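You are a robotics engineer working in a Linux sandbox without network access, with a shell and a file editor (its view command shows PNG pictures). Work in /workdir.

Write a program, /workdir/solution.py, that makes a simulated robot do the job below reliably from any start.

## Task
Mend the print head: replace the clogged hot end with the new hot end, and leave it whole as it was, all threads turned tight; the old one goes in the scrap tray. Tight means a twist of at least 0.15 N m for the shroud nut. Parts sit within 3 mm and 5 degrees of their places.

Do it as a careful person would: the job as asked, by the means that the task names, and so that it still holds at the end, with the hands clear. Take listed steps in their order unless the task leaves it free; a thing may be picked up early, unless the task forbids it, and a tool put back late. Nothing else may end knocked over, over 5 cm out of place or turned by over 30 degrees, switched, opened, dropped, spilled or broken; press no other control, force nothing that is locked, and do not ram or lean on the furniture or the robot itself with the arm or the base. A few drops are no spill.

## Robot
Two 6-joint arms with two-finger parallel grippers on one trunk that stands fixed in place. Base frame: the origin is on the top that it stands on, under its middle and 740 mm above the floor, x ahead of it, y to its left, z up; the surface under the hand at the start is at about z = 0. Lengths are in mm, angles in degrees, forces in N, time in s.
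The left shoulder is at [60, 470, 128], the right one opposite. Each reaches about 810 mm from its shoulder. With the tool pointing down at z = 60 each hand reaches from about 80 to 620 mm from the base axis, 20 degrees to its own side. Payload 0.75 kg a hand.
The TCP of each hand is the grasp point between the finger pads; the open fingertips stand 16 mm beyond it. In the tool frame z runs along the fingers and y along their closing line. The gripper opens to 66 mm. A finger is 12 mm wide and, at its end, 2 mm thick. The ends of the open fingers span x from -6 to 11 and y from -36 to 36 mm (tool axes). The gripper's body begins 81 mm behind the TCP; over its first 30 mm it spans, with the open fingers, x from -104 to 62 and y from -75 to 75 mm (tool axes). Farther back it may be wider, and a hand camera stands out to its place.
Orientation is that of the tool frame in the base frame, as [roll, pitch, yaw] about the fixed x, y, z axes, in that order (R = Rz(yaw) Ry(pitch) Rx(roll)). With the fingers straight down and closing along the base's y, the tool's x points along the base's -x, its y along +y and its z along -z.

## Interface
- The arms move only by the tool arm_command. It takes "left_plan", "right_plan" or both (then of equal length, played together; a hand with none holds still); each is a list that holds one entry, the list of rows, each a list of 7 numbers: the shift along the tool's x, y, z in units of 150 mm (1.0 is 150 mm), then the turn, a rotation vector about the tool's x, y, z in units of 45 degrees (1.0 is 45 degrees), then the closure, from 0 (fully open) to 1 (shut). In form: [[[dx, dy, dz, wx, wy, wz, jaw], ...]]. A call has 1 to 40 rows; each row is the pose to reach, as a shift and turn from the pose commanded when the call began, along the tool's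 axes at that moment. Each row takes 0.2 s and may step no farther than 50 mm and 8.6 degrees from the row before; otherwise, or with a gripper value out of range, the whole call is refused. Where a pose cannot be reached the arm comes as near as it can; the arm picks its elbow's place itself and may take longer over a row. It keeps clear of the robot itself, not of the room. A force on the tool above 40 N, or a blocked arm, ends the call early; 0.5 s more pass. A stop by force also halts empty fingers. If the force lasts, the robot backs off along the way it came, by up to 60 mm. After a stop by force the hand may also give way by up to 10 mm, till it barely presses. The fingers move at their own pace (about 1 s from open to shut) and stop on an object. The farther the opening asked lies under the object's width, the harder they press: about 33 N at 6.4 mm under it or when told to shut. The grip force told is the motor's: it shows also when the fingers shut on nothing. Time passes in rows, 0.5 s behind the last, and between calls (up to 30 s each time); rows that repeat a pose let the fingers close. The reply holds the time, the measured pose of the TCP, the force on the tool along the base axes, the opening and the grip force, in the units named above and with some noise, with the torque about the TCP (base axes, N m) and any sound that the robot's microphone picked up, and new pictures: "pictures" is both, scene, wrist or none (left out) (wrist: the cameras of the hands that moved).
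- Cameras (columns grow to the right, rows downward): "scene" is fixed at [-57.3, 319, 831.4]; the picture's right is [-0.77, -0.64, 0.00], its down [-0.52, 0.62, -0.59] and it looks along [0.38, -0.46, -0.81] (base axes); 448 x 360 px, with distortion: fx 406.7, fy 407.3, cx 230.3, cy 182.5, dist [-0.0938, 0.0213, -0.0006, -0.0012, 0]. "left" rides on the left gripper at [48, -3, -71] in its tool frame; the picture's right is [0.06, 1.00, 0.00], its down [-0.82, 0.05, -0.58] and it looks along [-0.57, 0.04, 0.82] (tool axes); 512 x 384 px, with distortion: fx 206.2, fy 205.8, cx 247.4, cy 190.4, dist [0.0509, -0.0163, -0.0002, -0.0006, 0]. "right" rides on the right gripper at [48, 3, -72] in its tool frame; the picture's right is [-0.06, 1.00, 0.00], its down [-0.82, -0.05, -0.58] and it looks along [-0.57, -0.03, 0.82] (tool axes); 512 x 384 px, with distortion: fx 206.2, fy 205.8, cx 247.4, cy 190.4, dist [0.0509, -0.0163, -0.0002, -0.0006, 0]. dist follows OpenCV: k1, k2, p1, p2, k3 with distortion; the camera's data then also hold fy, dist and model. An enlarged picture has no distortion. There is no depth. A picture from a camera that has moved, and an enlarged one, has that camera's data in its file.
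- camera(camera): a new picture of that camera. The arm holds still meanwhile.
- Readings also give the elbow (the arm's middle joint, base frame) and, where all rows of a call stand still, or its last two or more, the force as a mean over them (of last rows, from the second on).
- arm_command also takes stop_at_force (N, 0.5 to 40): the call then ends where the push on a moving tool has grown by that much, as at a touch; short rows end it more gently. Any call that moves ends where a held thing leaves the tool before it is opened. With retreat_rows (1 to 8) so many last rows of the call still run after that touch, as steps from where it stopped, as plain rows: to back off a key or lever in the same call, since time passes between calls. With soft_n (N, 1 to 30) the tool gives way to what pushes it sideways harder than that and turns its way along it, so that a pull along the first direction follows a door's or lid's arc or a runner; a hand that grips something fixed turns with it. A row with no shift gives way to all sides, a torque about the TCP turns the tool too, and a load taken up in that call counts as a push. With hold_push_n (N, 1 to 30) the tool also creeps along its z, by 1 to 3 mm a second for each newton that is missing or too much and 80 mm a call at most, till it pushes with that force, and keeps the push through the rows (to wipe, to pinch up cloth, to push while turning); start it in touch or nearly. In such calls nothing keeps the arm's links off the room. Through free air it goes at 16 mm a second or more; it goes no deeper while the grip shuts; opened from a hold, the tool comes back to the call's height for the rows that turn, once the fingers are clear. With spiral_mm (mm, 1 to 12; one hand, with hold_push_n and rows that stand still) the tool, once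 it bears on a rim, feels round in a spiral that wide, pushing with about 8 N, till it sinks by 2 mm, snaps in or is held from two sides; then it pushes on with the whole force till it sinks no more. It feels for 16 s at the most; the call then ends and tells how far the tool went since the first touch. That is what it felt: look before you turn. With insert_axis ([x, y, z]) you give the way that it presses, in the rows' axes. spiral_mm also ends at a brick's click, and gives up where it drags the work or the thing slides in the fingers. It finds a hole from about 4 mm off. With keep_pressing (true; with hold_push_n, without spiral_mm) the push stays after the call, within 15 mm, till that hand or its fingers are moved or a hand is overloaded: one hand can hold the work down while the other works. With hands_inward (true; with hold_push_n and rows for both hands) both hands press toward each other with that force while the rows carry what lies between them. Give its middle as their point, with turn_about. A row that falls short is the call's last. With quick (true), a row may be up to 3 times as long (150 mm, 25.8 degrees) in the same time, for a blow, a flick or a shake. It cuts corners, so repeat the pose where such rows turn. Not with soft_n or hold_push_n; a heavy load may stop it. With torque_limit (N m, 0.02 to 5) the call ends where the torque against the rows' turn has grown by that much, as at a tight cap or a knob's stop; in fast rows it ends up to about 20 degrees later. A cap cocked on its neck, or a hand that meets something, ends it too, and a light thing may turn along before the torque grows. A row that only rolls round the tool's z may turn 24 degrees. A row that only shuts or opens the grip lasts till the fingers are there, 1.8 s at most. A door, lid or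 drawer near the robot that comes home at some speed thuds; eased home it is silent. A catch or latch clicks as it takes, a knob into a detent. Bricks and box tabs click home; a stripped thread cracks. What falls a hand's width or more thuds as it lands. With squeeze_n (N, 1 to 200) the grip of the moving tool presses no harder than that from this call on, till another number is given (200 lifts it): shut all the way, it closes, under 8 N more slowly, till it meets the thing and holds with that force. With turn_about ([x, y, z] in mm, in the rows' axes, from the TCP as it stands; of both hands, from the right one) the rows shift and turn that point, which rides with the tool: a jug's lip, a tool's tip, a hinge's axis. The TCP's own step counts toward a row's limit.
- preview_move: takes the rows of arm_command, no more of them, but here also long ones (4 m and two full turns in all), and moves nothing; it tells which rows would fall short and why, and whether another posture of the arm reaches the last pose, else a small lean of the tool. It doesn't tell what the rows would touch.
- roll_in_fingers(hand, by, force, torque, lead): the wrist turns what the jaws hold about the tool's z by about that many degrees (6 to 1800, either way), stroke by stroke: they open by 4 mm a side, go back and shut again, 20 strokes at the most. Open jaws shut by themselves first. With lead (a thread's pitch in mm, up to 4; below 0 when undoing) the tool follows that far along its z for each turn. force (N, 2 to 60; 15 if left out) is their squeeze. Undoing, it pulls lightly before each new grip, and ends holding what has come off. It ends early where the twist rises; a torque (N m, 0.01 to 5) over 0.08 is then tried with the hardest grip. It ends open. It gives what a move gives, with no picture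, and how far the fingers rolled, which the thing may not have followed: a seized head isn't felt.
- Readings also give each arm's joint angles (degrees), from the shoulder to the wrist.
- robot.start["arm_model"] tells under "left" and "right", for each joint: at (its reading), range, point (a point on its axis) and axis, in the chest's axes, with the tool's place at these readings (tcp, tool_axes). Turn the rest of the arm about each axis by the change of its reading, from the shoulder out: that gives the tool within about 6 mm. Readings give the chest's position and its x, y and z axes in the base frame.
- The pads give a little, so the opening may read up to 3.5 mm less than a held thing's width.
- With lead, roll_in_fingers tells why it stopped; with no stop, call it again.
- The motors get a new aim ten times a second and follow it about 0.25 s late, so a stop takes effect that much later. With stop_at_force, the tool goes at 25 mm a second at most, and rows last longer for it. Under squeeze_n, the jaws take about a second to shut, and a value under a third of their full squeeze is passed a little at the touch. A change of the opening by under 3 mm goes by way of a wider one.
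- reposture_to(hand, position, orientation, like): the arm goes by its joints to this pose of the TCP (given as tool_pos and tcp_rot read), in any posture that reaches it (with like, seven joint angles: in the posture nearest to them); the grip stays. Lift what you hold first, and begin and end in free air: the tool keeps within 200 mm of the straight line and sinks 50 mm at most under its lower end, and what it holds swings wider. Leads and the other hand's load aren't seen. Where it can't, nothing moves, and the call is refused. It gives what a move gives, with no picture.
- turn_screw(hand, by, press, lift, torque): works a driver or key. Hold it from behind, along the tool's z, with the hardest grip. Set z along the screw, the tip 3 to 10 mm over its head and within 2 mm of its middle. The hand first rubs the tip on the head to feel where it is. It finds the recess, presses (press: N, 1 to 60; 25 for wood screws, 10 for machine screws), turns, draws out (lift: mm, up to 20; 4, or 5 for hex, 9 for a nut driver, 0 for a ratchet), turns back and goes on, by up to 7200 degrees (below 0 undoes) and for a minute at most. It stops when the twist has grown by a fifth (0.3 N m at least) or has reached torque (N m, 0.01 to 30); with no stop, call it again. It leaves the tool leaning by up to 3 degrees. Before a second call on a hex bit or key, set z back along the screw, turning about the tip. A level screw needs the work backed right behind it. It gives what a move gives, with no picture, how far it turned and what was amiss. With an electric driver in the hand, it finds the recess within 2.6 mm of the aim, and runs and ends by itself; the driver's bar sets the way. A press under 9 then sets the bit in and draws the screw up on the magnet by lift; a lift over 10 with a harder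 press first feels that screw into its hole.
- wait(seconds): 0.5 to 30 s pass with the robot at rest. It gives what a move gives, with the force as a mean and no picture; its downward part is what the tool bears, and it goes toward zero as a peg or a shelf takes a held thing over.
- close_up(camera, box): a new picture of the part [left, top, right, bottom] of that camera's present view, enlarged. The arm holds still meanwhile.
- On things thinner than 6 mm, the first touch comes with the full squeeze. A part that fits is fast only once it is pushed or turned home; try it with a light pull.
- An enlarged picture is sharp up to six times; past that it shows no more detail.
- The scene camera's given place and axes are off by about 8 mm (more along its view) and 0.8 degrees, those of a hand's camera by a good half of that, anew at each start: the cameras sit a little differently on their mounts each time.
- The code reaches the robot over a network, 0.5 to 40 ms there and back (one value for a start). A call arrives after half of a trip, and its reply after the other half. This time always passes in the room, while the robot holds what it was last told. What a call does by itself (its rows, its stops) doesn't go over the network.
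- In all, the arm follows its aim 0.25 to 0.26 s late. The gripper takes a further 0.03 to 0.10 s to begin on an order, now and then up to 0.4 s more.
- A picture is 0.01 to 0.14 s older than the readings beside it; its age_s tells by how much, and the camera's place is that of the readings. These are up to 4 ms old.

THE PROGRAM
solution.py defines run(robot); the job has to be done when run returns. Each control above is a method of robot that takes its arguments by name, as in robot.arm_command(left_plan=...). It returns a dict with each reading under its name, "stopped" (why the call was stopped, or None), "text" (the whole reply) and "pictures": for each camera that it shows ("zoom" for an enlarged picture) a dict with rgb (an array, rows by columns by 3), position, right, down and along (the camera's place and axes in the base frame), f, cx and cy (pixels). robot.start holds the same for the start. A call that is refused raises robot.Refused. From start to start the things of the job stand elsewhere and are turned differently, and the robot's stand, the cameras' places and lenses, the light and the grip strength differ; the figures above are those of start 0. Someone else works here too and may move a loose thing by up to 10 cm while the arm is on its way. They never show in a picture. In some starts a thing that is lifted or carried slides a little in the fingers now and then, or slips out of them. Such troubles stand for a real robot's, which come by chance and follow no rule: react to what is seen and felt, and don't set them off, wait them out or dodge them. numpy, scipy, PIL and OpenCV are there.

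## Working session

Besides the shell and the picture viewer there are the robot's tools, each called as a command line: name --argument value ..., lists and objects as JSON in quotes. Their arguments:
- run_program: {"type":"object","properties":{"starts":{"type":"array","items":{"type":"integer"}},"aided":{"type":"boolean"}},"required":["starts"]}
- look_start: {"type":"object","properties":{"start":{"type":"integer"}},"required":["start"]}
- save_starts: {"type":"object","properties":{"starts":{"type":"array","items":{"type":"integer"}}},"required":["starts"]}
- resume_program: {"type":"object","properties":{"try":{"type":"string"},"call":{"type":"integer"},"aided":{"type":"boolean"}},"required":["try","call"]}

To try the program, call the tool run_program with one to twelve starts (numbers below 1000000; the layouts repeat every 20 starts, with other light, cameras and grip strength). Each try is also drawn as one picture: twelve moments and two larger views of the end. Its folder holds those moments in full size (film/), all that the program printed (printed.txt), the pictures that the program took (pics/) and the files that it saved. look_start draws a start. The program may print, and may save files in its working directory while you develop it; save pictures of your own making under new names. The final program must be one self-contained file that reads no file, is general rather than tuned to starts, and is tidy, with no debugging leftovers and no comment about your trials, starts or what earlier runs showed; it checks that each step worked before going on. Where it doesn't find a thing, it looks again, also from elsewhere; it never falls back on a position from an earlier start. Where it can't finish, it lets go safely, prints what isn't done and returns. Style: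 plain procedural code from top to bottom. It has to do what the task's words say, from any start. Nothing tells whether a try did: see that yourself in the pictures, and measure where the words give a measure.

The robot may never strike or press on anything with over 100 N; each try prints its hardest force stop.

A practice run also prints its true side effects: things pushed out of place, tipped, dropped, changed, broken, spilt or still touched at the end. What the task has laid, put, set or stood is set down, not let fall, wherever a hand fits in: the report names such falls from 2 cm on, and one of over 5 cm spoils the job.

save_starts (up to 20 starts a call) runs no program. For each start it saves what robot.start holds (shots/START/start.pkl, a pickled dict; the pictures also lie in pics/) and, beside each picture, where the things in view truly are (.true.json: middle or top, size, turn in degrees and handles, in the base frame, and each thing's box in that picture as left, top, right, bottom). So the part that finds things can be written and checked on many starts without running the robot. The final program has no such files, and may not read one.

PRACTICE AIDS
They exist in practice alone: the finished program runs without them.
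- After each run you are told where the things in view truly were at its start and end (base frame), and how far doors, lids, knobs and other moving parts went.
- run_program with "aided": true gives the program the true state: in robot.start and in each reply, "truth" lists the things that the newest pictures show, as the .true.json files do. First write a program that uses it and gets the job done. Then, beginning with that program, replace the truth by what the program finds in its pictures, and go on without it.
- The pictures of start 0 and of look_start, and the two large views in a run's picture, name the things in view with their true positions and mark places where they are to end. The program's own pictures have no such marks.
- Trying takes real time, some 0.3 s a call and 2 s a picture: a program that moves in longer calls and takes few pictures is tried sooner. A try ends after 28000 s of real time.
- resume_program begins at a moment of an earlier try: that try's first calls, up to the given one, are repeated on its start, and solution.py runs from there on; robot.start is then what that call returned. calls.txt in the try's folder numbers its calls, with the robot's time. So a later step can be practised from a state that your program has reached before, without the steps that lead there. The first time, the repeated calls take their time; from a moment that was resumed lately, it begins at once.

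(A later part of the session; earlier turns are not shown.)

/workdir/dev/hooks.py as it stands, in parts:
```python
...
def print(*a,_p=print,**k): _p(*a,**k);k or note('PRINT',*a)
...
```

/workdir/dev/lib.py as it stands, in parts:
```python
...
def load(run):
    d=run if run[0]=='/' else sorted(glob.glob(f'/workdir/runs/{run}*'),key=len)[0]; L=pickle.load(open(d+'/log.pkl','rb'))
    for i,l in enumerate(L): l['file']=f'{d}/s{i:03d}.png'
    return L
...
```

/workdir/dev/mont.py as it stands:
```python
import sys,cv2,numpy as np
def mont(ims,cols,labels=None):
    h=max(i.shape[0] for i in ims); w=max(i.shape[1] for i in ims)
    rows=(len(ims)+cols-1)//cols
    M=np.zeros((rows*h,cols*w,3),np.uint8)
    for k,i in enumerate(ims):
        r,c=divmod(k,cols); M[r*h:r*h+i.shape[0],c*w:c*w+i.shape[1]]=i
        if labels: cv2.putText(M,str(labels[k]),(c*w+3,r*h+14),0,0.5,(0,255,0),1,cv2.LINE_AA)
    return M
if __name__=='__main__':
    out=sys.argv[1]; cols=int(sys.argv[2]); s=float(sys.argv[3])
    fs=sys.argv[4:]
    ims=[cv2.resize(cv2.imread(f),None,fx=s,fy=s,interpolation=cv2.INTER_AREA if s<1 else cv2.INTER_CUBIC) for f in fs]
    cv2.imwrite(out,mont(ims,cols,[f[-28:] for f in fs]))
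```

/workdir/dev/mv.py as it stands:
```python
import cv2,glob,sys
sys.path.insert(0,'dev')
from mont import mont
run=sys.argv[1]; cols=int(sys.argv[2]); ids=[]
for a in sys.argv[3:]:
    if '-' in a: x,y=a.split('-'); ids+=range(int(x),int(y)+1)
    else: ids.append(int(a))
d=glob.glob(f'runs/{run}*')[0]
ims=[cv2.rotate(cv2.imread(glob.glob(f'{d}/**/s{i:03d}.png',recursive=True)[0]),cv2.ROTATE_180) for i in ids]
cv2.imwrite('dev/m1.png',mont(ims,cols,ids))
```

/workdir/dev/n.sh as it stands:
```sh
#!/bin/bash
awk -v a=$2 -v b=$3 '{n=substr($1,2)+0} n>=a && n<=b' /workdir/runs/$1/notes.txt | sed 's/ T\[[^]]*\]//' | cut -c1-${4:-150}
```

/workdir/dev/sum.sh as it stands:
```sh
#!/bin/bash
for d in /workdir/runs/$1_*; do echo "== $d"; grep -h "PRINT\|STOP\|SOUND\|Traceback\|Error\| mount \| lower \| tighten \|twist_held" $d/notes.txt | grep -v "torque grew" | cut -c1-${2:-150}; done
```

run_program --starts '[3,12,15,16,19,20]' --aided true

```text
start 3: the program ran to its end; ended at 1455 s after 699 calls; force stops 0; side effects: none; picture: runs/021_start3/film.png
truly, at the start (base frame, mm): new hot end middle [354.0, 105.0, 11.0], turned -20.0 degrees; neck clamp middle [257.0, 60.0, 43.0], turned -90.0 degrees; cooling fan middle [229.0, 60.0, 46.0], turned -90.0 degrees; fan shroud middle [232.0, 60.0, 46.0], turned -90.0 degrees; shroud nut middle [257.0, 89.0, 62.0], turned -90.0 degrees; shroud nut middle [257.0, 31.0, 62.0], turned -90.0 degrees; clogged hot end middle [225.0, 60.0, 29.0], turned -90.0 degrees; scrap top [263.0, -162.0, 4.0], turned 163.0 degrees; leaflet middle [516.0, -8.0, 133.0], turned -89.0 degrees; scrap tray middle [263.0, -162.0, 12.0], turned 163.0 degrees
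truly, at the end (base frame, mm): new hot end middle [225.0, 60.0, 29.0], turned -169.0 degrees; neck clamp middle [257.0, 60.0, 43.0], turned -90.0 degrees; cooling fan middle [229.0, 60.0, 46.0], turned 0.0 degrees; fan shroud middle [233.0, 60.0, 46.0], turned -90.0 degrees; shroud nut middle [257.0, 89.0, 62.0], turned 32.0 degrees; shroud nut middle [257.0, 31.0, 62.0], turned 112.0 degrees; clogged hot end middle [265.0, -156.0, 15.0], turned 163.0 degrees; scrap top [263.0, -162.0, 4.0], turned 163.0 degrees; scrap tray middle [263.0, -162.0, 12.0], turned 163.0 degrees
Setback: the new hot end has slipped.
Setback: the new hot end has slipped.
Setback: the new hot end has slipped.
Setback: the new hot end has slipped.
Setback: the fan has slipped.
Setback: the left nut has been moved.
Setback: the left nut has slipped.
Setback: the left nut isn't where it was.
The print head is mended.

start 12: the program ran to its end; ended at 261 s after 102 calls; force stops 0; side effects: none; picture: runs/021_start12/film.png
truly, at the start (base frame, mm): new hot end middle [289.0, -122.0, 11.0], turned 87.0 degrees; neck clamp middle [357.0, 10.0, 43.0], turned -90.0 degrees; cooling fan middle [329.0, 10.0, 46.0], turned -90.0 degrees; fan shroud middle [332.0, 10.0, 46.0], turned -90.0 degrees; shroud nut middle [357.0, 39.0, 62.0], turned -90.0 degrees; shroud nut middle [357.0, -19.0, 62.0], turned -90.0 degrees; clogged hot end middle [325.0, 10.0, 29.0], turned -90.0 degrees; scrap top [352.0, -297.0, 4.0], turned -91.0 degrees; scrap tray middle [352.0, -297.0, 12.0], turned -91.0 degrees; leaflet middle [576.0, 39.0, 133.0], turned -101.0 degrees
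truly, at the end (base frame, mm): new hot end middle [289.0, -122.0, 11.0], turned 87.0 degrees; neck clamp middle [357.0, 10.0, 43.0], turned -90.0 degrees; cooling fan middle [329.0, 10.0, 46.0], turned -90.0 degrees; fan shroud middle [332.0, 10.0, 46.0], turned -90.0 degrees; shroud nut middle [357.0, 39.0, 62.0], turned -90.0 degrees; shroud nut middle [6.0, -51.0, 7.0], turned -36.0 degrees; clogged hot end middle [325.0, 10.0, 29.0], turned -90.0 degrees; scrap top [352.0, -297.0, 4.0], turned -91.0 degrees; scrap tray middle [352.0, -297.0, 12.0], turned -91.0 degrees
Setback: the right nut has slipped.
Setback: the right arm fell short.
Setback: the right arm fell short.
Setback: the right arm fell short.
Setback: the right arm fell short.
Setback: the right arm fell short.
Setback: the right arm fell short.
Setback: the right arm fell short.
Not done: take off the right nut; take off the left nut; take off the shroud; take off the fan; take off the clamp; put the clogged hot end in the tray; fit the new hot end; fit the clamp; fit the fan; fit the shroud; tighten the left nut; tighten the right nut; check the tray.

start 15: the program ran to its end; ended at 1295 s after 623 calls; force stops 0; side effects: none; picture: runs/021_start15/film.png
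truly, at the start (base frame, mm): new hot end middle [351.0, 27.0, 11.0], turned 25.0 degrees; neck clamp middle [257.0, 60.0, 43.0], turned -90.0 degrees; cooling fan middle [229.0, 60.0, 46.0], turned -90.0 degrees; fan shroud middle [232.0, 60.0, 46.0], turned -90.0 degrees; shroud nut middle [257.0, 89.0, 62.0], turned -90.0 degrees; shroud nut middle [257.0, 31.0, 62.0], turned -90.0 degrees; clogged hot end middle [225.0, 60.0, 29.0], turned -90.0 degrees; scrap top [189.0, -295.0, 4.0], turned -79.0 degrees; leaflet middle [529.0, 84.0, 133.0], turned -89.0 degrees; scrap tray middle [189.0, -295.0, 12.0], turned -79.0 degrees
truly, at the end (base frame, mm): new hot end middle [225.0, 60.0, 29.0], turned -90.0 degrees; neck clamp middle [257.0, 60.0, 43.0], turned -90.0 degrees; cooling fan middle [229.0, 60.0, 46.0], turned -90.0 degrees; fan shroud middle [233.0, 60.0, 46.0], turned -90.0 degrees; shroud nut middle [257.0, 89.0, 62.0], turned 162.0 degrees; shroud nut middle [257.0, 31.0, 62.0], turned 50.0 degrees; clogged hot end middle [186.0, -294.0, 15.0], turned -79.0 degrees; scrap top [190.0, -293.0, 4.0], turned -79.0 degrees; scrap tray middle [190.0, -293.0, 12.0], turned -79.0 degrees; leaflet middle [529.0, 84.0, 133.0], turned -89.0 degrees
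Setback: the right nut has slipped.
Setback: the right nut has been moved.
Setback: the right nut has slipped.
Setback: the right nut has been moved.
Setback: the fan has slipped.
Setback: the clamp has slipped.
Setback: the clogged hot end has slipped.
Setback: the clogged hot end has slipped.
Setback: the right nut has been moved.
The print head is mended.

start 16: the program ran to its end; ended at 1209 s after 637 calls; force stops 0; side effects: none; picture: runs/021_start16/film.png
truly, at the start (base frame, mm): new hot end middle [304.0, -132.0, 11.0], turned -121.0 degrees; neck clamp middle [357.0, 60.0, 43.0], turned -90.0 degrees; cooling fan middle [329.0, 60.0, 46.0], turned -90.0 degrees; fan shroud middle [332.0, 60.0, 46.0], turned -90.0 degrees; shroud nut middle [357.0, 89.0, 62.0], turned -90.0 degrees; shroud nut middle [357.0, 31.0, 62.0], turned -90.0 degrees; clogged hot end middle [325.0, 60.0, 29.0], turned -90.0 degrees; scrap top [301.0, -278.0, 4.0], turned -56.0 degrees; scrap tray middle [301.0, -278.0, 12.0], turned -56.0 degrees; leaflet middle [609.0, -33.0, 133.0], turned -89.0 degrees
truly, at the end (base frame, mm): new hot end middle [325.0, 60.0, 29.0], turned -90.0 degrees; neck clamp middle [357.0, 60.0, 43.0], turned -90.0 degrees; cooling fan middle [329.0, 60.0, 46.0], turned -90.0 degrees; fan shroud middle [333.0, 60.0, 46.0], turned -90.0 degrees; shroud nut middle [357.0, 89.0, 62.0], turned 11.0 degrees; shroud nut middle [357.0, 31.0, 62.0], turned 87.0 degrees; clogged hot end middle [305.0, -275.0, 15.0], turned -56.0 degrees; scrap top [302.0, -278.0, 4.0], turned -56.0 degrees; scrap tray middle [302.0, -278.0, 12.0], turned -56.0 degrees
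Setback: the shroud has slipped.
Setback: the fan has slipped.
Setback: the clogged hot end has slipped.
Setback: the clogged hot end has slipped.
Setback: the clogged hot end has slipped.
Setback: the fan has slipped.
The print head is mended.

start 19: the program ran to its end; ended at 773 s after 313 calls; force stops 1, the hardest at 47 N; side effects: none; picture: runs/021_start19/film.png
truly, at the start (base frame, mm): new hot end middle [125.0, -89.0, 11.0], turned -45.0 degrees; neck clamp middle [307.0, 60.0, 43.0], turned -90.0 degrees; cooling fan middle [279.0, 60.0, 46.0], turned -90.0 degrees; fan shroud middle [282.0, 60.0, 46.0], turned -90.0 degrees; shroud nut middle [307.0, 89.0, 62.0], turned -90.0 degrees; shroud nut middle [307.0, 31.0, 62.0], turned -90.0 degrees; clogged hot end middle [275.0, 60.0, 29.0], turned -90.0 degrees; scrap top [329.0, -262.0, 4.0], turned -85.0 degrees; leaflet middle [524.0, 185.0, 133.0], turned -92.0 degrees; scrap tray middle [329.0, -262.0, 12.0], turned -85.0 degrees
truly, at the end (base frame, mm): new hot end middle [125.0, -89.0, 11.0], turned -45.0 degrees; neck clamp middle [234.0, 297.0, 7.0], turned 133.0 degrees; cooling fan middle [306.0, 239.0, 5.0], turned -44.0 degrees; fan shroud middle [185.0, 194.0, 9.0], turned -72.0 degrees; shroud nut middle [158.0, 74.0, 7.0], turned -15.0 degrees; shroud nut middle [278.0, 180.0, 7.0], turned -155.0 degrees; clogged hot end middle [275.0, 60.0, 29.0], turned -90.0 degrees; scrap top [329.0, -262.0, 4.0], turned -85.0 degrees; scrap tray middle [329.0, -262.0, 12.0], turned -85.0 degrees; leaflet middle [583.0, 196.0, 133.0], turned -79.0 degrees
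Setback: the shroud has slipped.
Setback: the shroud isn't where it was.
Setback: the clamp has slipped.
Setback: the clamp has been moved.
Setback: the left arm fell short.
Setback: the clamp has been moved.
Setback: the clamp has been moved.
Setback: the left arm fell short.
Setback: stopped in row 4 (left hand): the force on the tool passed its limit at 47 N (the readings are from after the stop); the commanded pose is now the measured one.
Setback: the fingers missed the clamp.
Not done: take off the clamp; put the clogged hot end in the tray; fit the new hot end; fit the clamp; fit the fan; fit the shroud; tighten the left nut; tighten the right nut; check the tray.

start 20: the program ran to its end; ended at 1275 s after 582 calls; force stops 0; side effects: none; picture: runs/021_start20/film.png
truly, at the start (base frame, mm): new hot end middle [399.0, -24.0, 11.0], turned 178.0 degrees; neck clamp middle [307.0, 60.0, 43.0], turned -90.0 degrees; cooling fan middle [279.0, 60.0, 46.0], turned -90.0 degrees; fan shroud middle [282.0, 60.0, 46.0], turned -90.0 degrees; shroud nut middle [307.0, 89.0, 62.0], turned -90.0 degrees; shroud nut middle [307.0, 31.0, 62.0], turned -90.0 degrees; clogged hot end middle [275.0, 60.0, 29.0], turned -90.0 degrees; scrap top [252.0, -220.0, 4.0], turned -117.0 degrees; scrap tray middle [252.0, -220.0, 12.0], turned -117.0 degrees; leaflet middle [566.0, 5.0, 133.0], turned -94.0 degrees
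truly, at the end (base frame, mm): new hot end middle [275.0, 60.0, 29.0], turned -90.0 degrees; neck clamp middle [307.0, 60.0, 43.0], turned -90.0 degrees; cooling fan middle [279.0, 60.0, 46.0], turned -90.0 degrees; fan shroud middle [282.0, 60.0, 46.0], turned -90.0 degrees; shroud nut middle [124.0, 206.0, 7.0], turned 140.0 degrees; shroud nut middle [276.0, 183.0, 7.0], turned -154.0 degrees; clogged hot end middle [249.0, -217.0, 15.0], turned -117.0 degrees; scrap top [252.0, -220.0, 4.0], turned -117.0 degrees; scrap tray middle [252.0, -220.0, 12.0], turned -117.0 degrees
Setback: the fan has slipped.
Setback: the shroud has slipped.
Setback: the left nut has slipped.
Setback: the left nut isn't where it was.
Setback: the left nut isn't where it was.
Setback: the left nut has slipped.
Setback: the left nut doesn't go in.
Setback: the left nut doesn't go in.
Setback: the left nut has slipped.
Setback: the left nut isn't where it was.
Not done: tighten the left nut; tighten the right nut; check the tray.
```

```bash
cd /workdir && dev/sum.sh 021 110 | grep "^==\|DROP\|SOUND" | grep -v "=== "; cd dev; python - <<'E'
from lib import *
L=load('021_start3');last=None
for i,l in enumerate(L):
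    for x in l['truth'] or []:
        if x['name']=='new hot end' and (x['centre'],x['yaw'],x['tilt'])!=last: last=(x['centre'],x['yaw'],x['tilt']);print(i,l['call'],l['tag'],last,x.get('size'))
print(x)
E
```

```text
== /workdir/runs/021_start12
[77 183s] PRINT DROP right nut 9 17
== /workdir/runs/021_start15
[73 162s] PRINT DROP right nut 0 16
[102 254s] PRINT DROP right nut 20 33
[103 262s] SOUND heard: thud
[217 516s] PRINT DROP fan 6 18
[236 545s] PRINT DROP clamp 12 18
[237 550s] SOUND heard: thud
[264 601s] PRINT DROP clogged hot end 5 10
[284 671s] PRINT DROP clogged hot end 5 10
== /workdir/runs/021_start16
[131 287s] PRINT DROP shroud 2 17
[172 361s] PRINT DROP fan 12 17
[230 469s] PRINT DROP clogged hot end 17 31
[253 518s] PRINT DROP clogged hot end 5 15
[273 554s] PRINT DROP clogged hot end 1 14
[383 744s] PRINT DROP fan 7 16
[384 748s] SOUND heard: thud
== /workdir/runs/021_start19
[138 314s] PRINT DROP shroud 1 17
[208 511s] PRINT DROP clamp 6 19
== /workdir/runs/021_start20
[155 330s] PRINT DROP fan 0 19
[394 802s] PRINT DROP shroud 3 18
[441 896s] PRINT DROP left nut 8 17
[567 1239s] PRINT DROP left nut 6 17
== /workdir/runs/021_start3
[230 457s] PRINT DROP new hot end 19 25
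[255 531s] PRINT DROP new hot end 6 17
[273 594s] PRINT DROP new hot end 21 27
[308 680s] PRINT DROP new hot end 6 32
[392 838s] PRINT DROP fan 8 20
[484 990s] PRINT DROP left nut 0 18
0 2 calibrate_camera ([354.0, 105.0, 11.0], -20.0, 0) [22.0, 100.0, 22.0]
69 237 search ([221.0, 60.0, 44.0], -113.0, 53) [22.0, 100.0, 22.0]
76 262 search ([224.0, 127.0, 22.0], 90.0, 86) [22.0, 100.0, 22.0]
80 280 search ([185.0, -104.0, 11.0], -78.0, 90) [22.0, 100.0, 22.0]
84 293 sight_at ([184.0, -47.0, 41.0], 56.0, 90) [22.0, 100.0, 22.0]
85 298 sight_at ([183.0, -45.0, 11.0], 12.0, 90) [22.0, 100.0, 22.0]
88 316 search ([176.0, -41.0, 11.0], 5.0, 90) [22.0, 100.0, 22.0]
92 330 sight_at ([226.0, 62.0, 71.0], -51.0, 90) [22.0, 100.0, 22.0]
93 331 sight_at ([225.0, 62.0, 71.0], -49.0, 90) [22.0, 100.0, 22.0]
94 333 sight_at ([225.0, 61.0, 60.0], -14.0, 90) [22.0, 100.0, 22.0]
95 334 sight_at ([225.0, 61.0, 60.0], -13.0, 90) [22.0, 100.0, 22.0]
96 339 sight_at ([225.0, 60.0, 56.0], -17.0, 90) [22.0, 100.0, 22.0]
98 348 sight_at ([225.0, 60.0, 29.0], -169.0, 90) [22.0, 100.0, 22.0]
{'name': 'leaflet', 'centre': [516.0, -8.0, 133.0], 'size': [420.0, 193.0, 265.0], 'yaw': -89.0, 'tilt': 0, 'foot_top_z': [0.0, 265.0]}
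```

```bash
cd /workdir && grep "new hot end" runs/021_start3/notes.txt | grep measure | awk '{print $4}' | uniq | tr '\n' ' '; python dev/mv.py 021_start3 3 63 64 69 76 82 98
```

```text
#23 #25 #67 #68 #70 #72 #74 #77 #78 #79 #81 #82 #83 #84 #85 #86 #87 #89 #90 #91 #92 #94 #96 #98 
```

View /workdir/dev/m1.png

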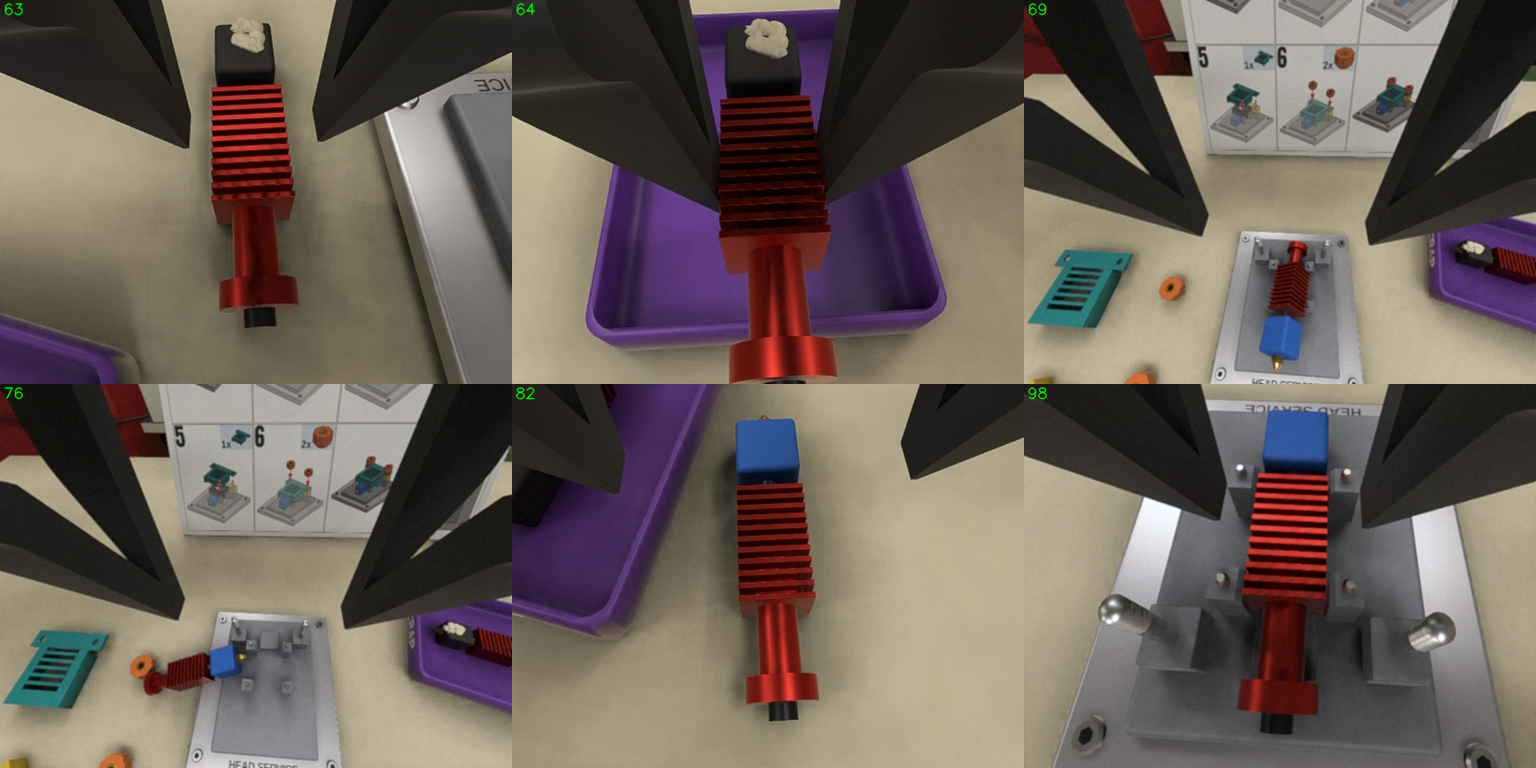

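```bash
cd /workdir && cat > dev/b.sh <<'E'
#!/bin/bash
/workdir/dev/n.sh $1 $2 $3 ${4:-140} | grep -v "!!\|settle\|head(table)\|NONE$"
E
chmod +x dev/b.sh; cat > dev/tr.py <<'E'
from lib import *
L=load(sys.argv[1]);last={}
for i,l in enumerate(L):
    if not int(sys.argv[3])<=l['call']<=int(sys.argv[4]): continue
    for x in l['truth'] or []:
        k=(tuple(x.get('centre',())),x.get('tilt'))
        if sys.argv[2] in x['name'] and k not in last: last[k]=1;print(i,l['call'],l['tag'],x['centre'],x['yaw'],x['tilt'])
E
dev/b.sh 021_start19 206 313; cd dev; python tr.py 021_start19 clamp 200 320; python tr.py 021_start19 leaflet 0 320
```

```text
[208 511s] move l [309.7  56.3  97.2] [ -0.3   0.2 -90.8] err [-0.4  0.5 -2.8] F[0.1, -1.3, -1.0] op 12.8 ff 33.2
[208 511s] pick_up === left clamp on left [ 4.2  0.  22.3] [-127.3 -127.2   -0.3]
[208 511s] PRINT DROP clamp 6 19
[209 516s] move l [115.2 131.3  51.8] [  0.5  -0.5 -90.6] err [ 0.4  0.6 -0.6] 
[211 516s] PRINT Setback: the clamp has slipped.
[214 523s] move l [114.  131.5 115.1] [  0.6  -0.7 -90.7] err [-1.1  0.3  0.1] F[-0.7, -0.3, -0.3] op 12.0 ff 0.1
[215 528s] move l [173.8 136.3 170.4] [   0.3   -0.3 -179.8] err [-1.2  0.9  0.4] 
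[217 528s] measure #70 clamp(None) o0.69 0.46 0.69 o0.97 -> [-0.7  7.6  2.6] [-2.1  1.5  3.8]
[217 528s] measure #70 clamp(None) 0.86 o0.96 -> [ -0.3 -18.1  -3.9] [-3.7 13.3  4.3]
[217 528s] measure #70 clamp(None) 0.66 1.0 o0.98 -> [-2.2 12.6 -2.4] [-5.9  0.4 -3.1]
[217 528s] find clamp astray [236.5 155.1  41.1] [48.2 71.8 12.7]
[218 542s] move l [308.9 182.3  97.6] [-41.3  35.  -38.7] err [ 0.5 -1.2  2.1] 
[221 542s] measure #73 clamp(None) o0.88 0.69 0.61 o0.89 -> [ 2.8 10.2 10.6] [ 0.6 -1.4 -0.3]
[221 542s] measure #73 clamp(None) o0.94 0.92 o0.93 -> [3.5 0.4 0.4] [-2.1  4.8  7.3]
[221 542s] PRINT Setback: the clamp has been moved.
[222 555s] move l [308.6 180.8 115.9] [-42.2  35.2 -38.9] err [-0.3 -1.5  0.9] F[0.1, -0.8, 0.1] op 66.0 ff 0.1
[223 561s] move l [218.8 115.7  79.7] [  35.6   15.9 -111.6] err [-1.5  0.2 -1. ] 
[224 561s] measure #74 clamp(astray) 0.9 o0.94 -> [0.4 0.9 1.8] [ 0.3 -0.3  0.4]
[225 563s] move l [229.8 126.1  57.7] [  36.1   16.1 -111.3] err [-0.3  0.   0. ] 
[226 563s] measure #75 clamp(astray) 0.87 o0.95 -> [ 2.2  0.9 -0.8] [ 0.2 -0.2 -2.5]
[227 564s] move l [229.4 127.3  59.5] [  33.1   15.4 -111.9] err [-0.7 -0.4 -1.7] 
[228 564s] measure #76 clamp(astray) 0.83 o0.96 -> [-0.1  0.2  0.2] [ 0.1 -0.2 -0.1]
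[229 568s] move l [242.7 146.8  24.6] [  33.2   15.  -112.2] err [0.3 1.  0.4] 
[232 572s] move l [242.6 145.   45.3] [  32.8   14.7 -112.1] err [ 0.2 -0.3 -0.2] F[-0.4, -0.9, -0.5] op 14.5 ff 33.1
[232 572s] pick_up === left clamp on left [ 3.4 -8.2 12.3] [-83.6  39.2  39.5]
[233 579s] move l [ 97.6 174.2  57.8] [ 54.  -27.5 -48.7] err [ 0.5  0.5 -1.1] 
[234 579s] measure #77 clamp(left) 0.92 o0.96 -> [-2.5 -0.4  0.3] [-0.1 -0.2  3.3]
[235 582s] move l [ 95.7 174.1  41.1] [ 52.7 -30.5 -50.3] err [ 1.6 -0.1 -1.7] F[0.2, 0.8, -1.4] op 14.5 ff 32.6
[236 584s] move l [ 95.4 174.   30. ] [ 53.3 -30.7 -51.3] err [ 1.3 -0.2  4.2] F[-0.5, 0.0, 10.3] op 14.8 ff 32.8
[238 586s] PRINT Setback: the left arm fell short.
[239 590s] move l [ 72.9 158.9 112.2] [ 53.6 -30.6 -50.1] err [-1.  -1.4 -2.8] F[-1.4, -2.8, -0.5] op 25.8 ff 0.1
[240 598s] move l [129.2 200.9  74.4] [ 5.1 33.5 83.2] err [-2.1 -2.7 -0.3] 
[243 598s] measure #80 clamp(None) o0.94 0.69 0.69 o0.98 -> [ 0.2  0.5 -0.2] [0.3 6.2 0.4]
[243 598s] measure #80 clamp(None) 0.09 0.69 o0.98 -> [-1.8  2.1 -0.2] [  2.1   6.  -29.4]
[243 598s] measure #80 clamp(None) 0.09 0.69 o0.98 -> [ 2.2 -1.6 -0.2] [-1.7  6.1 30.3]
[243 598s] measure #80 clamp(None) o0.99 0.96 o0.99 -> [-1.1 -0.   0.3] [-0.3  0.7 -0.1]
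[243 598s] PRINT Setback: the clamp has been moved.
[244 611s] move l [128.5 199.1 116.4] [ 4.7 33.4 82.9] err [-0.7 -1.8  1.4] F[0.0, 0.3, 0.2] op 65.8 ff 0.0
[246 620s] move l [115.4 175.4  67.9] [ -0.3   1.1 -93.8] err [-0.2 -0.1 -1.2] 
[247 620s] measure #81 clamp(astray) 1.0 o0.97 -> [ 0.4  0.  -1.3] [ 0.4 -0.3 -0.8]
[248 622s] move l [116.  175.   39.5] [  0.7   1.4 -93.4] err [-0.5  0.1 -1.9] 
[249 622s] measure #82 clamp(astray) 1.0 o0.99 -> [-0.2  0.1  0.5] [-0.1  0.1  0.5]
[250 624s] move l [114.9 175.3  18.6] [ -0.    0.9 -93.5] err [-1.  -0.1 -1.6] 
[251 625s] move l [115.8 175.2  19.7] [  0.1   0.6 -93.6] err [ 0.  -0.2 -0.6] 
[253 628s] move l [116.4 173.5  33. ] [  0.3   0.4 -93.7] err [ 0.6 -1.7  1.4] F[0.4, -2.1, -0.3] op 14.5 ff 32.7
[253 628s] pick_up === left clamp on left [ 3.2  7.9 11.5] [ 69.6  69.2 -69.1]
[255 638s] move l [ 94.8 179.4  46.1] [-27.3 -62.7 118.9] err [ 0.6  0.2 -1.1] 
[256 638s] measure #83 clamp(left) 0.99 o0.97 -> [-0.4 -0.2  0.1] [0.1 0.5 0. ]
[257 641s] move l [ 95.6 179.2  30.1] [-27.4 -61.8 118.9] err [ 1.4  0.3 -0.3] F[0.6, 2.0, -0.1] op 14.5 ff 32.9
[258 643s] move l [ 96.3 178.6  20. ] [-26.9 -61.6 118.2] err [ 2.1 -0.3  6.6] F[1.1, 8.8, 13.0] op 14.5 ff 33.3
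[260 646s] move l [ 77.3 159.9  41.7] [-26.8 -62.9 118.2] err [ 0.5 -1.  -0.7] 
[261 646s] measure #84 clamp(astray) 0.73 0.63 o0.74 -> [9.4 9.8 4. ] [ 0.6 -0.1 -1.4]
[261 646s] set_down === left clamp on astray [104.5 168.7  15.1] [ -42.1  -15.6 -134.5]
[264 662s] move l [132.  197.7  72.4] [ 17.4  39.1 125.3] err [-0.6  0.4 -0.1] 
[267 662s] measure #87 clamp(None) o0.96 0.73 0.73 o0.93 -> [-4.1  1.   7.9] [-0.2 -5.2  0.1]
[267 662s] measure #87 clamp(None) 0.15 0.73 o0.93 -> [-1.3 -3.2  8. ] [ 1.  -5.3 29.9]
[267 662s] measure #87 clamp(None) o0.99 0.94 o0.97 -> [-0.7  1.  -0.3] [ 0.  -0.8 -0.4]
[267 662s] PRINT Setback: the clamp has been moved.
[268 674s] move l [130.3 197.  116.9] [ 16.3  39.3 125.1] err [-1.8 -0.7  1.9] F[0.6, -0.5, -0.2] op 65.5 ff 0.0
[270 682s] move l [114.4 189.1  69.9] [ -0.4   0.5 -49.9] err [-0.8 -0.2  1.2] 
[271 682s] measure #88 clamp(astray) 0.99 o0.97 -> [-0.5  1.2 -1.1] [-0.4  0.   0.7]
[272 684s] move l [116.4 189.9  41.5] [ -0.6   0.2 -49.5] err [0.3 0.6 0.3] 
[273 684s] measure #89 clamp(astray) 1.0 o0.98 -> [ 0.2 -0.1  0.4] [-0.  -0.1 -0.4]
[274 687s] move l [115.2 188.3  20.4] [ -0.8   0.5 -49.5] err [-0.5 -0.5  0.4] 
[276 690s] move l [115.4 187.9  33.3] [ -0.6   0.4 -49.5] err [ 0.2 -0.4  0.9] F[0.5, -0.5, -1.2] op 14.5 ff 33.0
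[276 690s] pick_up === left clamp on left [ 3.1  8.7 12.5] [ 69.2 -69.3  69.2]
[277 697s] move l [239.1 297.9  49.7] [-51.8  23.1 -45.7] err [-1.8 -3.2  1.5] 
[278 697s] measure #90 clamp(left) 0.93 o0.97 -> [0.8 0.4 0.7] [-0.  -0.3  0.7]
[279 699s] move l [242.4 300.6  32.1] [-50.7  23.3 -46.2] err [ 0.8 -1.3  0.9] F[2.3, 0.0, -1.0] op 14.5 ff 33.6
[280 701s] move l [242.4 300.2  18.1] [-51.   23.2 -46.2] err [ 0.8 -1.6  3.9] F[2.1, 2.0, 7.8] op 14.5 ff 32.3
[282 705s] move l [261.3 315.6  41.5] [-51.8  23.1 -46.2] err [-1.1 -1.3  0.8] 
[283 705s] measure #91 clamp(astray) 0.78 0.78 o0.83 -> [ 4.1 -0.1 -0.3] [-0.1  0.  -1.2]
[283 705s] set_down === left clamp on astray [233.5 296.2   1.3] [  42.9   15.5 -134.7]
[284 710s] PRINT Setback: the left arm fell short.
[285 713s] move l [228.  292.3 112.5] [-45.1 -15.3  44.7] err [-1.   1.8 -2.5] F[-0.6, 1.3, 1.5] op 65.5 ff 0.1
[287 724s] move l [199.6 275.1  55.3] [-17.9 -40.5 123.8] err [-0.6  2.  -3.1] 
[288 724s] measure #92 clamp(astray) 0.79 o0.73 -> [-1.   2.1 -1. ] [-0.2 -0.   0.4]
[289 726s] move l [215.  285.1  30.7] [-17.8 -40.6 124.7] err [-0.1  2.5 -4.5] 
[290 726s] measure #93 clamp(astray) 0.77 0.77 o0.73 -> [0.3 0.4 0.7] [-0.  -0.   0.1]
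[291 728s] move l [220.6 289.1  22.7] [-18.6 -40.  124.7] err [-2.4  0.4  2.1] 
[292 730s] move l [220.4 288.8  22.5] [-18.6 -40.2 124.6] err [-2.6  0.1  1.9] 
[293 731s] move l [220.4 288.7  22.4] [-18.3 -40.2 124.6] err [-2.6 -0.   1.8] 
[294 732s] move l [220.5 288.9  22.4] [-18.1 -39.6 124.7] err [-2.5  0.1  1.8] 
[295 734s] move l [220.5 288.8  22.3] [-18.1 -39.6 124.7] err [-2.5 -0.   1.7] 
[296 735s] STOP arm_command stopped in row 4 (left hand): the force on the tool passed its limit at 47 N (the readings are from after the 
[296 735s] PRINT Setback: stopped in row 4 (left hand): the force on the tool passed its limit at 47 N (the readings are from after the stop
[297 739s] move l [228.4 291.3 114.9] [-19.1 -39.3 126.8] err [ 7.4  1.9 -0.1] F[-0.4, 0.5, -0.2] op 26.8 ff 0.0
[298 741s] move l [210.1 273.1  57.1] [-19.2 -39.  127.5] err [ 7.6  1.7 -1.4] 
[299 741s] measure #94 clamp(astray) 0.66 0.66 o0.75 -> [1.  0.8 0.9] [-0.1 -0.   0.9]
[300 743s] move l [220.8 281.7  34.7] [-19.1 -39.3 128. ] err [ 6.3  1.4 -1.2] 
[301 743s] measure #95 clamp(astray) 0.64 0.64 o0.76 -> [-0.2  0.4  0.3] [-0. -0. -0.]
[302 745s] move l [224.2 286.   23. ] [-19.  -39.7 126.2] err [ 1.4 -1.   1.8] 
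[303 747s] move l [224.1 285.9  22.9] [-19.2 -39.5 126.3] err [ 1.3 -1.   1.7] 
[304 748s] move l [224.1 285.9  22.9] [-19.3 -39.5 126.2] err [ 1.3 -1.   1.7] 
[305 750s] move l [224.  285.8  22.9] [-19.1 -39.8 126. ] err [ 1.2 -1.1  1.7] 
[306 751s] move l [224.  285.7  22.8] [-19.2 -39.7 126. ] err [ 1.2 -1.2  1.6] 
[307 752s] move l [224.  285.8  22.8] [-19.1 -39.5 126.1] err [ 1.2 -1.1  1.6] 
[308 754s] move l [224.  285.8  22.7] [-19.1 -39.6 126.2] err [ 1.2 -1.1  1.5] 
[309 759s] PRINT Setback: the fingers missed the clamp.
[309 759s] STEP False
[309 759s] CHECKPOINT withdraw 
[311 764s] move l [226.  287.2 113.3] [-19.3 -38.8 127.9] err [ 1.4  2.  -1.7] F[-0.8, -0.2, 0.1] op 21.0 ff 0.1
[313 773s] move l [211.7 371.9 197.4] [-0.3  0.3  0.9] err [ 1.7  1.9 -2.6] 
[313 773s] STEP True
[313 773s] PRINT Not done: take off the clamp; put the clogged hot end in the tray; fit the new hot end; fit the clamp; fit the fan; fit the
64 200 sight_at [307.0, 60.0, 43.0] -90.0 0
67 210 sight_at [244.0, 154.0, 12.0] -117.0 86
77 234 sight_at [103.0, 185.0, 48.0] -87.0 32
78 241 sight_at [113.0, 179.0, 7.0] -93.0 90
83 256 sight_at [101.0, 185.0, 38.0] 132.0 145
84 261 sight_at [110.0, 192.0, 7.0] 131.0 90
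90 278 sight_at [226.0, 293.0, 42.0] 132.0 35
91 283 sight_at [224.0, 291.0, 7.0] 131.0 90
94 299 sight_at [229.0, 293.0, 7.0] 132.0 90
0 2 calibrate_camera [524.0, 185.0, 133.0] -92.0 0
45 154 sight_at [582.0, 196.0, 133.0] -79.0 0
46 155 search [583.0, 196.0, 133.0] -79.0 0
```

```bash
cd /workdir && dev/b.sh 021_start20 440 582 130 | grep -v " move .*\] $" | awk '{if($3=="measure"){c[$4]++; if(c[$4]>3) next} print}' | head -90; cd dev; python tr.py 021_start20 nut 441 600
```

```text
[441 896s] move l [161.7  75.2  33.3] [ -0.7  -0.2 164.6] err [0.9 0.4 0.7] F[0.6, -2.3, -0.5] op 20.8 ff 33.2
[441 896s] pick_up === left left nut on left [ 0.1  0.1 19.5] [-127.2  127.1   -0.5]
[441 896s] PRINT DROP left nut 8 17
[442 900s] PRINT Setback: the left nut has slipped.
[445 903s] move l [307.5  88.  117.8] [ -0.6   0.5 164.6] err [-0.9  1.   2.8] F[-1.4, 1.4, -0.1] op 12.0 ff 0.0
[453 926s] measure #147 left nut(None) o0.61 0.66 0.66 0.66 0.67 o0.58 -> [ 0.8  0.1 -2. ] [ -2.3   2.2 -22.7]
[453 926s] measure #147 left nut(None) o0.71 0.91 o0.69 -> [-0.4 -0.5  0.6] [-9.3 16.3  9.2]
[453 926s] find left nut astray [ 601.9 -302.9    6.6] [ 40.3 -49.9 -92.3]
[457 958s] PRINT Setback: the left nut isn't where it was.
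[458 962s] move r [ 542.8 -290.6  115.4] [ -5.6 -56.1 -11.5] err [-1.1  0.8  0.4] F[2.0, 1.7, 0.4] op 65.9 ff 0.0
[475 1023s] measure #159 left nut(None) o0.81 0.67 0.68 0.66 0.67 o0.80 -> [ 0.9 -1.5 -4.5] [2.  1.3 4.6]
[475 1023s] measure #159 left nut(None) o0.94 0.66 0.7 0.71 0.72 o0.93 -> [ 2.2 -2.3  8.9] [ -5.6 -12.1 -21.2]
[475 1023s] measure #159 left nut(None) 0.79 o0.92 -> [-0.3  0.2  0.4] [ 2.1  4.3 -4.7]
[479 1043s] measure #161 left nut(None) o0.82 0.73 0.73 0.71 0.73 o0.82 -> [ 1.2 -0.5 -3. ] [-0.4  0.8 -1.6]
[479 1043s] measure #161 left nut(None) o0.93 0.82 o0.91 -> [ 0.1  0.2 -0.6] [-0.3 -0.2  1.5]
[479 1043s] measure #161 left nut(None) 0.69 0.69 0.69 0.75 o0.93 -> [ 4.1 -4.7  2.7] [ 22.   16.5 -20.7]
[479 1043s] find left nut astray [77.4 72.4 14.6] [-35.3 176.4   0.5]
[483 1060s] PRINT Setback: the left nut isn't where it was.
[484 1073s] move l [124.7  53.6 115.1] [ 66.1 -14.3 144.7] err [ 1.3 -0.9  0.1] F[-0.8, -0.4, -0.6] op 65.9 ff 0.2
[487 1077s] measure #166 left nut(None) o0.82 0.72 0.72 0.72 0.74 o0.83 -> [ 0.8  1.  -2.9] [ -1.2  -0.3 -15.7]
[487 1077s] measure #166 left nut(None) o0.93 0.75 0.76 0.8 o0.90 -> [ 0.3 -0.1 -0.3] [-0.4  0.9 16. ]
[487 1077s] measure #166 left nut(None) 0.55 0.69 0.65 0.71 o0.91 -> [ 5.7 -5.   3.7] [11.4 14.  19.4]
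[487 1077s] find left nut astray [77.2 72.5 14.3] [-100.4 -148.6   -1.2]
[489 1093s] measure #167 left nut(astray) 0.61 0.61 0.41 0.41 o0.91 -> [ 2. -1.  1.] [-0.3 -1.2 -0.9]
[493 1095s] measure #170 left nut(None) o0.92 0.64 0.64 0.51 0.46 o0.91 -> [ 1.6 -1.8  0.5] [-0.3 -0.3  1.4]
[499 1115s] move l [86.1 68.6 30.9] [ 67.1 -12.7 145.1] err [ 0.2 -1.2  0.5] F[1.3, -1.7, 0.1] op 20.8 ff 33.3
[499 1115s] pick_up === left left nut on left [-3.1  0.3 11.3] [ -58.3   24.4 -124.2]
[502 1124s] PRINT Setback: the left nut has slipped.
[505 1130s] move l [214.7 183.7 115.4] [  61.2   12.9 -144.7] err [-0.7  2.6  0.4] F[0.4, -0.1, 0.2] op 12.0 ff 0.0
[508 1137s] measure #174 left nut(None) o0.79 0.77 0.74 0.76 0.74 o0.77 -> [-0.2 -0.1 -2.1] [-0.8  1.5 -1.3]
[508 1137s] measure #174 left nut(None) o0.85 0.79 o0.85 -> [-0.   0.2 -1.6] [-2.3 -3.2  1.2]
[508 1137s] find left nut table [176.7 162.3  -2.1] [-0.   0.  52.9]
[510 1151s] measure #175 left nut(table) 0.63 0.63 0.63 0.63 o0.78 -> [-1.8 -0.3 -0.7] [ 0.  -0.3  0.1]
[512 1153s] measure #176 left nut(table) 0.63 0.63 0.63 0.63 o0.78 -> [-0.8  0.2 -0.2] [-0.2 -0.7 -0.1]
[519 1164s] move l [177.  158.6  32. ] [-1.  -0.2  7.9] err [ 0.7 -0.7  2.3] F[0.3, -0.2, 1.2] op 20.8 ff 32.7
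[519 1164s] pick_up === left left nut on left [ 1.   0.9 20.7] [ 68.8 166.3  -0.3]
[521 1168s] measure #177 left nut(left) 0.64 0.64 0.65 0.63 o0.79 -> [-0.5 -0.7 -0.2] [1.6 2.1 0.2]
[524 1170s] measure #179 left nut(left) 0.63 0.64 0.64 0.6 o0.79 -> [-0.   0.   0.1] [0.2 0.1 0.1]
[531 1180s] wiggle z 88.9 err [-0.4  0.  -1.4] F[0.9, -2.4, -0.5] op 20.8 ff 32.5
[532 1183s] wiggle z 83.1 err [-1.1 -0.5 -0.8] F[0.5, -1.2, -0.8] op 20.8 ff 32.9
[533 1186s] wiggle z 76.9 err [-0.7  0.4 -1.2] F[-0.6, 1.4, -1.3] op 20.8 ff 32.7
[533 1186s] lower left nut -4.1
[533 1186s] PRINT Setback: the left nut doesn't go in.
[535 1190s] move l [309.1  86.  116.8] [ 0.1 -2.7  7.4] err [-0.1 -0.1  1.8] F[0.3, 0.6, -1.5] op 20.8 ff 32.7
[537 1192s] measure #181 left nut(left) 0.63 0.64 0.65 0.63 o0.78 -> [ 0.1 -0.1 -0.1] [-0.3 -0.2  0. ]
[540 1194s] measure #183 left nut(left) 0.64 0.64 0.64 0.62 o0.78 -> [-0.1  0.   0.1] [ 0.   0.3 -0.7]
[547 1204s] wiggle z 87.7 err [ 0.2 -0.3 -1.3] F[-0.1, -1.9, -0.6] op 20.8 ff 33.1
[548 1207s] wiggle z 80.0 err [-1.1  0.2 -2.7] F[2.1, -4.1, -0.4] op 20.8 ff 33.2
[549 1210s] wiggle z 73.4 err [-0.3 -0.  -1.6] F[0.8, -1.8, -0.3] op 20.8 ff 33.4
[549 1210s] lower left nut -7.6
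[549 1210s] PRINT Setback: the left nut doesn't go in.
[551 1214s] move l [309.3  86.7 115.5] [ 0.5 -2.5  8. ] err [0.1 0.4 0.5] F[0.5, 0.2, -1.1] op 20.8 ff 32.7
[553 1218s] measure #185 left nut(left) 0.63 0.63 0.64 0.61 o0.80 -> [ 0. -0.  0.] [-0.5 -0.1  0.5]
[554 1221s] move l [161.6  75.3  31.5] [ 1.3 -2.4  7.6] err [ 1.2  0.5 -2.4] F[0.9, -2.1, -1.0] op 20.8 ff 33.3
[555 1223s] move l [161.4  74.3  18.6] [ 0.8 -2.7  7.5] err [ 1.1 -0.4  1.6] F[0.8, -4.1, 3.5] op 20.8 ff 33.0
[558 1227s] measure #186 left nut(astray) 0.65 0.65 0.65 0.65 o0.77 -> [ 0.4 -0.1 -0.2] [-0.5 -0.4 -0.2]
[558 1227s] set_down === left left nut on table [161.4  74.8  -2.6] [ 0.   0.  52.5]
[560 1230s] measure #187 left nut(table) 0.62 0.62 0.63 0.63 o0.77 -> [ 0.3 -0.1  0.1] [-0.6 -0.2 -0.1]
[562 1232s] measure #188 left nut(table) 0.62 0.62 0.62 0.62 o0.77 -> [-0.4  0.4 -0.3] [-0.4 -0.1  0. ]
[567 1239s] move l [164.5  75.2  30.6] [ 0.3 -0.5  7.4] err [1.8 0.5 0.7] F[0.0, -2.7, 0.3] op 20.8 ff 33.3
[567 1239s] pick_up === left left nut on left [ 1.7  0.3 20.6] [ -68.8 -166.    -0. ]
[567 1239s] PRINT DROP left nut 6 17
[568 1243s] PRINT Setback: the left nut has slipped.
[571 1247s] move l [308.2  87.5 115.8] [0.1 0.1 7.1] err [-1.4  0.8  0.8] F[0.6, -0.2, -0.6] op 12.0 ff 0.0
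[577 1262s] measure #192 left nut(None) o0.00 o0.00 o0.89 0.88 o0.89 -> [-0.   0.1 -0.6] [-0.  -0.3 -0. ]
[577 1262s] find left nut table [163.5 120.1  -0.6] [-0.   0.  37.1]
[580 1266s] PRINT Setback: the left nut isn't where it was.
[580 1266s] STEP False
[580 1266s] CHECKPOINT withdraw 
[581 1269s] move l [168.5 121.6 116.4] [  0.   -1.3 -98.2] err [0.5 1.5 1.4] F[-1.4, 2.3, 0.2] op 65.7 ff 0.1
[582 1274s] STEP True
[582 1274s] PRINT Not done: tighten the left nut; tighten the right nut; check the tray.
143 448 search [76.0, 73.0, 7.0] -157.0 180
143 448 search [276.0, 183.0, 7.0] -154.0 0
171 501 sight_at [172.0, 162.0, 7.0] -126.0 180
177 521 sight_at [306.0, 89.0, 98.0] -126.0 180
179 524 sight_at [306.0, 89.0, 85.0] -127.0 177
180 525 sight_at [306.0, 89.0, 86.0] -127.0 177
181 537 sight_at [308.0, 89.0, 101.0] -127.0 177
183 540 sight_at [306.0, 88.0, 88.0] -127.0 177
185 553 sight_at [160.0, 76.0, 40.0] -126.0 177
186 558 sight_at [160.0, 76.0, 7.0] -127.0 180
189 573 search [160.0, 121.0, 7.0] 128.0 0
193 579 sight_at [135.0, 180.0, 7.0] 138.0 0
194 580 search [124.0, 206.0, 7.0] 140.0 0
```

```bash
cd /workdir && python dev/mv.py 021_start20 4 143 146 147 161 167 170 174 176 187 192 193 194; dev/b.sh 021_start20 445 453 150; dev/b.sh 021_start20 493 502 150;  dev/b.sh 021_start12 77 102 130 | head -30
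```

```text
[445 903s] move l [307.5  88.  117.8] [ -0.6   0.5 164.6] err [-0.9  1.   2.8] F[-1.4, 1.4, -0.1] op 12.0 ff 0.0
[447 912s] move l [307.4  87.7 170.9] [-0.2  0.4 -0.3] err [-0.9  0.9  0.9] 
[450 926s] move l [308.3  85.6 169.5] [ -0.2  -0.1 -90.2] err [ 0.  -1.1 -0.5] 
[453 926s] measure #147 left nut(None) o0.61 0.66 0.66 0.66 0.67 o0.58 -> [ 0.8  0.1 -2. ] [ -2.3   2.2 -22.7]
[453 926s] measure #147 left nut(None) o0.71 0.91 o0.69 -> [-0.4 -0.5  0.6] [-9.3 16.3  9.2]
[453 926s] find left nut astray [ 601.9 -302.9    6.6] [ 40.3 -49.9 -92.3]
[493 1095s] measure #170 left nut(None) o0.92 0.64 0.64 0.51 0.46 o0.91 -> [ 1.6 -1.8  0.5] [-0.3 -0.3  1.4]
[494 1108s] move l [86.3 69.8 18. ] [ 66.8 -13.3 144.6] err [0.8 0.2 0.8] 
[496 1111s] move l [86.3 70.2 18.1] [ 67.1 -13.2 144.7] err [0.8 0.6 0.9] 
[499 1115s] move l [86.1 68.6 30.9] [ 67.1 -12.7 145.1] err [ 0.2 -1.2  0.5] F[1.3, -1.7, 0.1] op 20.8 ff 33.3
[499 1115s] pick_up === left left nut on left [-3.1  0.3 11.3] [ -58.3   24.4 -124.2]
[500 1124s] move l [215.6 181.9  50.2] [  61.8   13.3 -145.1] err [ 1.2  4.  -0.3] 
[502 1124s] PRINT Setback: the left nut has slipped.
[77 183s] move r [355.4 -22.7  95.7] [  -0.6   -1.1 -138.3] err [-0.5  0.1 -1. ] F[3.5, 6.4, 0.1] op 20.8 ff 23.9
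[77 183s] pick_up === right right nut on right [ 1.4 -0.5 19.1] [-171.7  -51.4    0.4]
[77 183s] PRINT DROP right nut 9 17
[78 188s] move r [203.7 -62.6  49.4] [   0.1   -1.2 -138.4] err [-0.6 -1.5  0.2] 
[80 188s] PRINT Setback: the right nut has slipped.
[83 194s] move r [202.6 -63.1 114.9] [   0.3   -1.7 -138.4] err [-0.7  0.2 -0.1] F[0.8, 1.9, 0.4] op 12.0 ff 0.1
[85 203s] move r [202.7 -61.2 171.9] [ 0.2 -0.3  0.4] err [-1.7  0.3  1.9] 
[87 209s] move r [202.3 -61.6 170.6] [-0.2  0.1 90.2] err [-2.1 -0.1  0.6] 
[90 226s] move r [203.3 -62.6 168.8] [  -0.1   -0.3 -179.9] err [-1.1 -1.1 -1.2] 
[92 226s] measure #34 right nut(None) 0.59 0.6 0.56 0.56 o0.81 -> [ 6.3  0.6 -3.4] [ 4.4 21.4  2. ]
[92 226s] find right nut astray [  5.8 -59.4   5.6] [-45.4  94.  107.9]
[93 242s] PRINT Setback: the right arm fell short.
[94 244s] move r [ 91.3 -33.6 119.9] [-12.8   9.3  95. ] err [ 0.5 -2.2  4.9] F[1.2, 4.8, 0.4] op 66.0 ff 0.0
[95 246s] PRINT Setback: the right arm fell short.
[96 247s] PRINT Setback: the right arm fell short.
[97 249s] PRINT Setback: the right arm fell short.
[98 250s] PRINT Setback: the right arm fell short.
[99 252s] PRINT Setback: the right arm fell short.
[100 254s] PRINT Setback: the right arm fell short.
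[100 254s] STEP False
[100 254s] CHECKPOINT withdraw 
[101 259s] move r [ 207.8 -370.2  199.6] [ 1.2 -0.  -0.1] err [-2.2 -0.2 -0.4] 
[102 261s] move l [208.9 369.9 201.2] [-0.9 -0.6 -0.1] err [-1.1 -0.1  1.2] 
[102 261s] STEP True
[102 261s] PRINT Not done: take off the right nut; take off the left nut; take off the shroud; take off the fan; take off the clam
```

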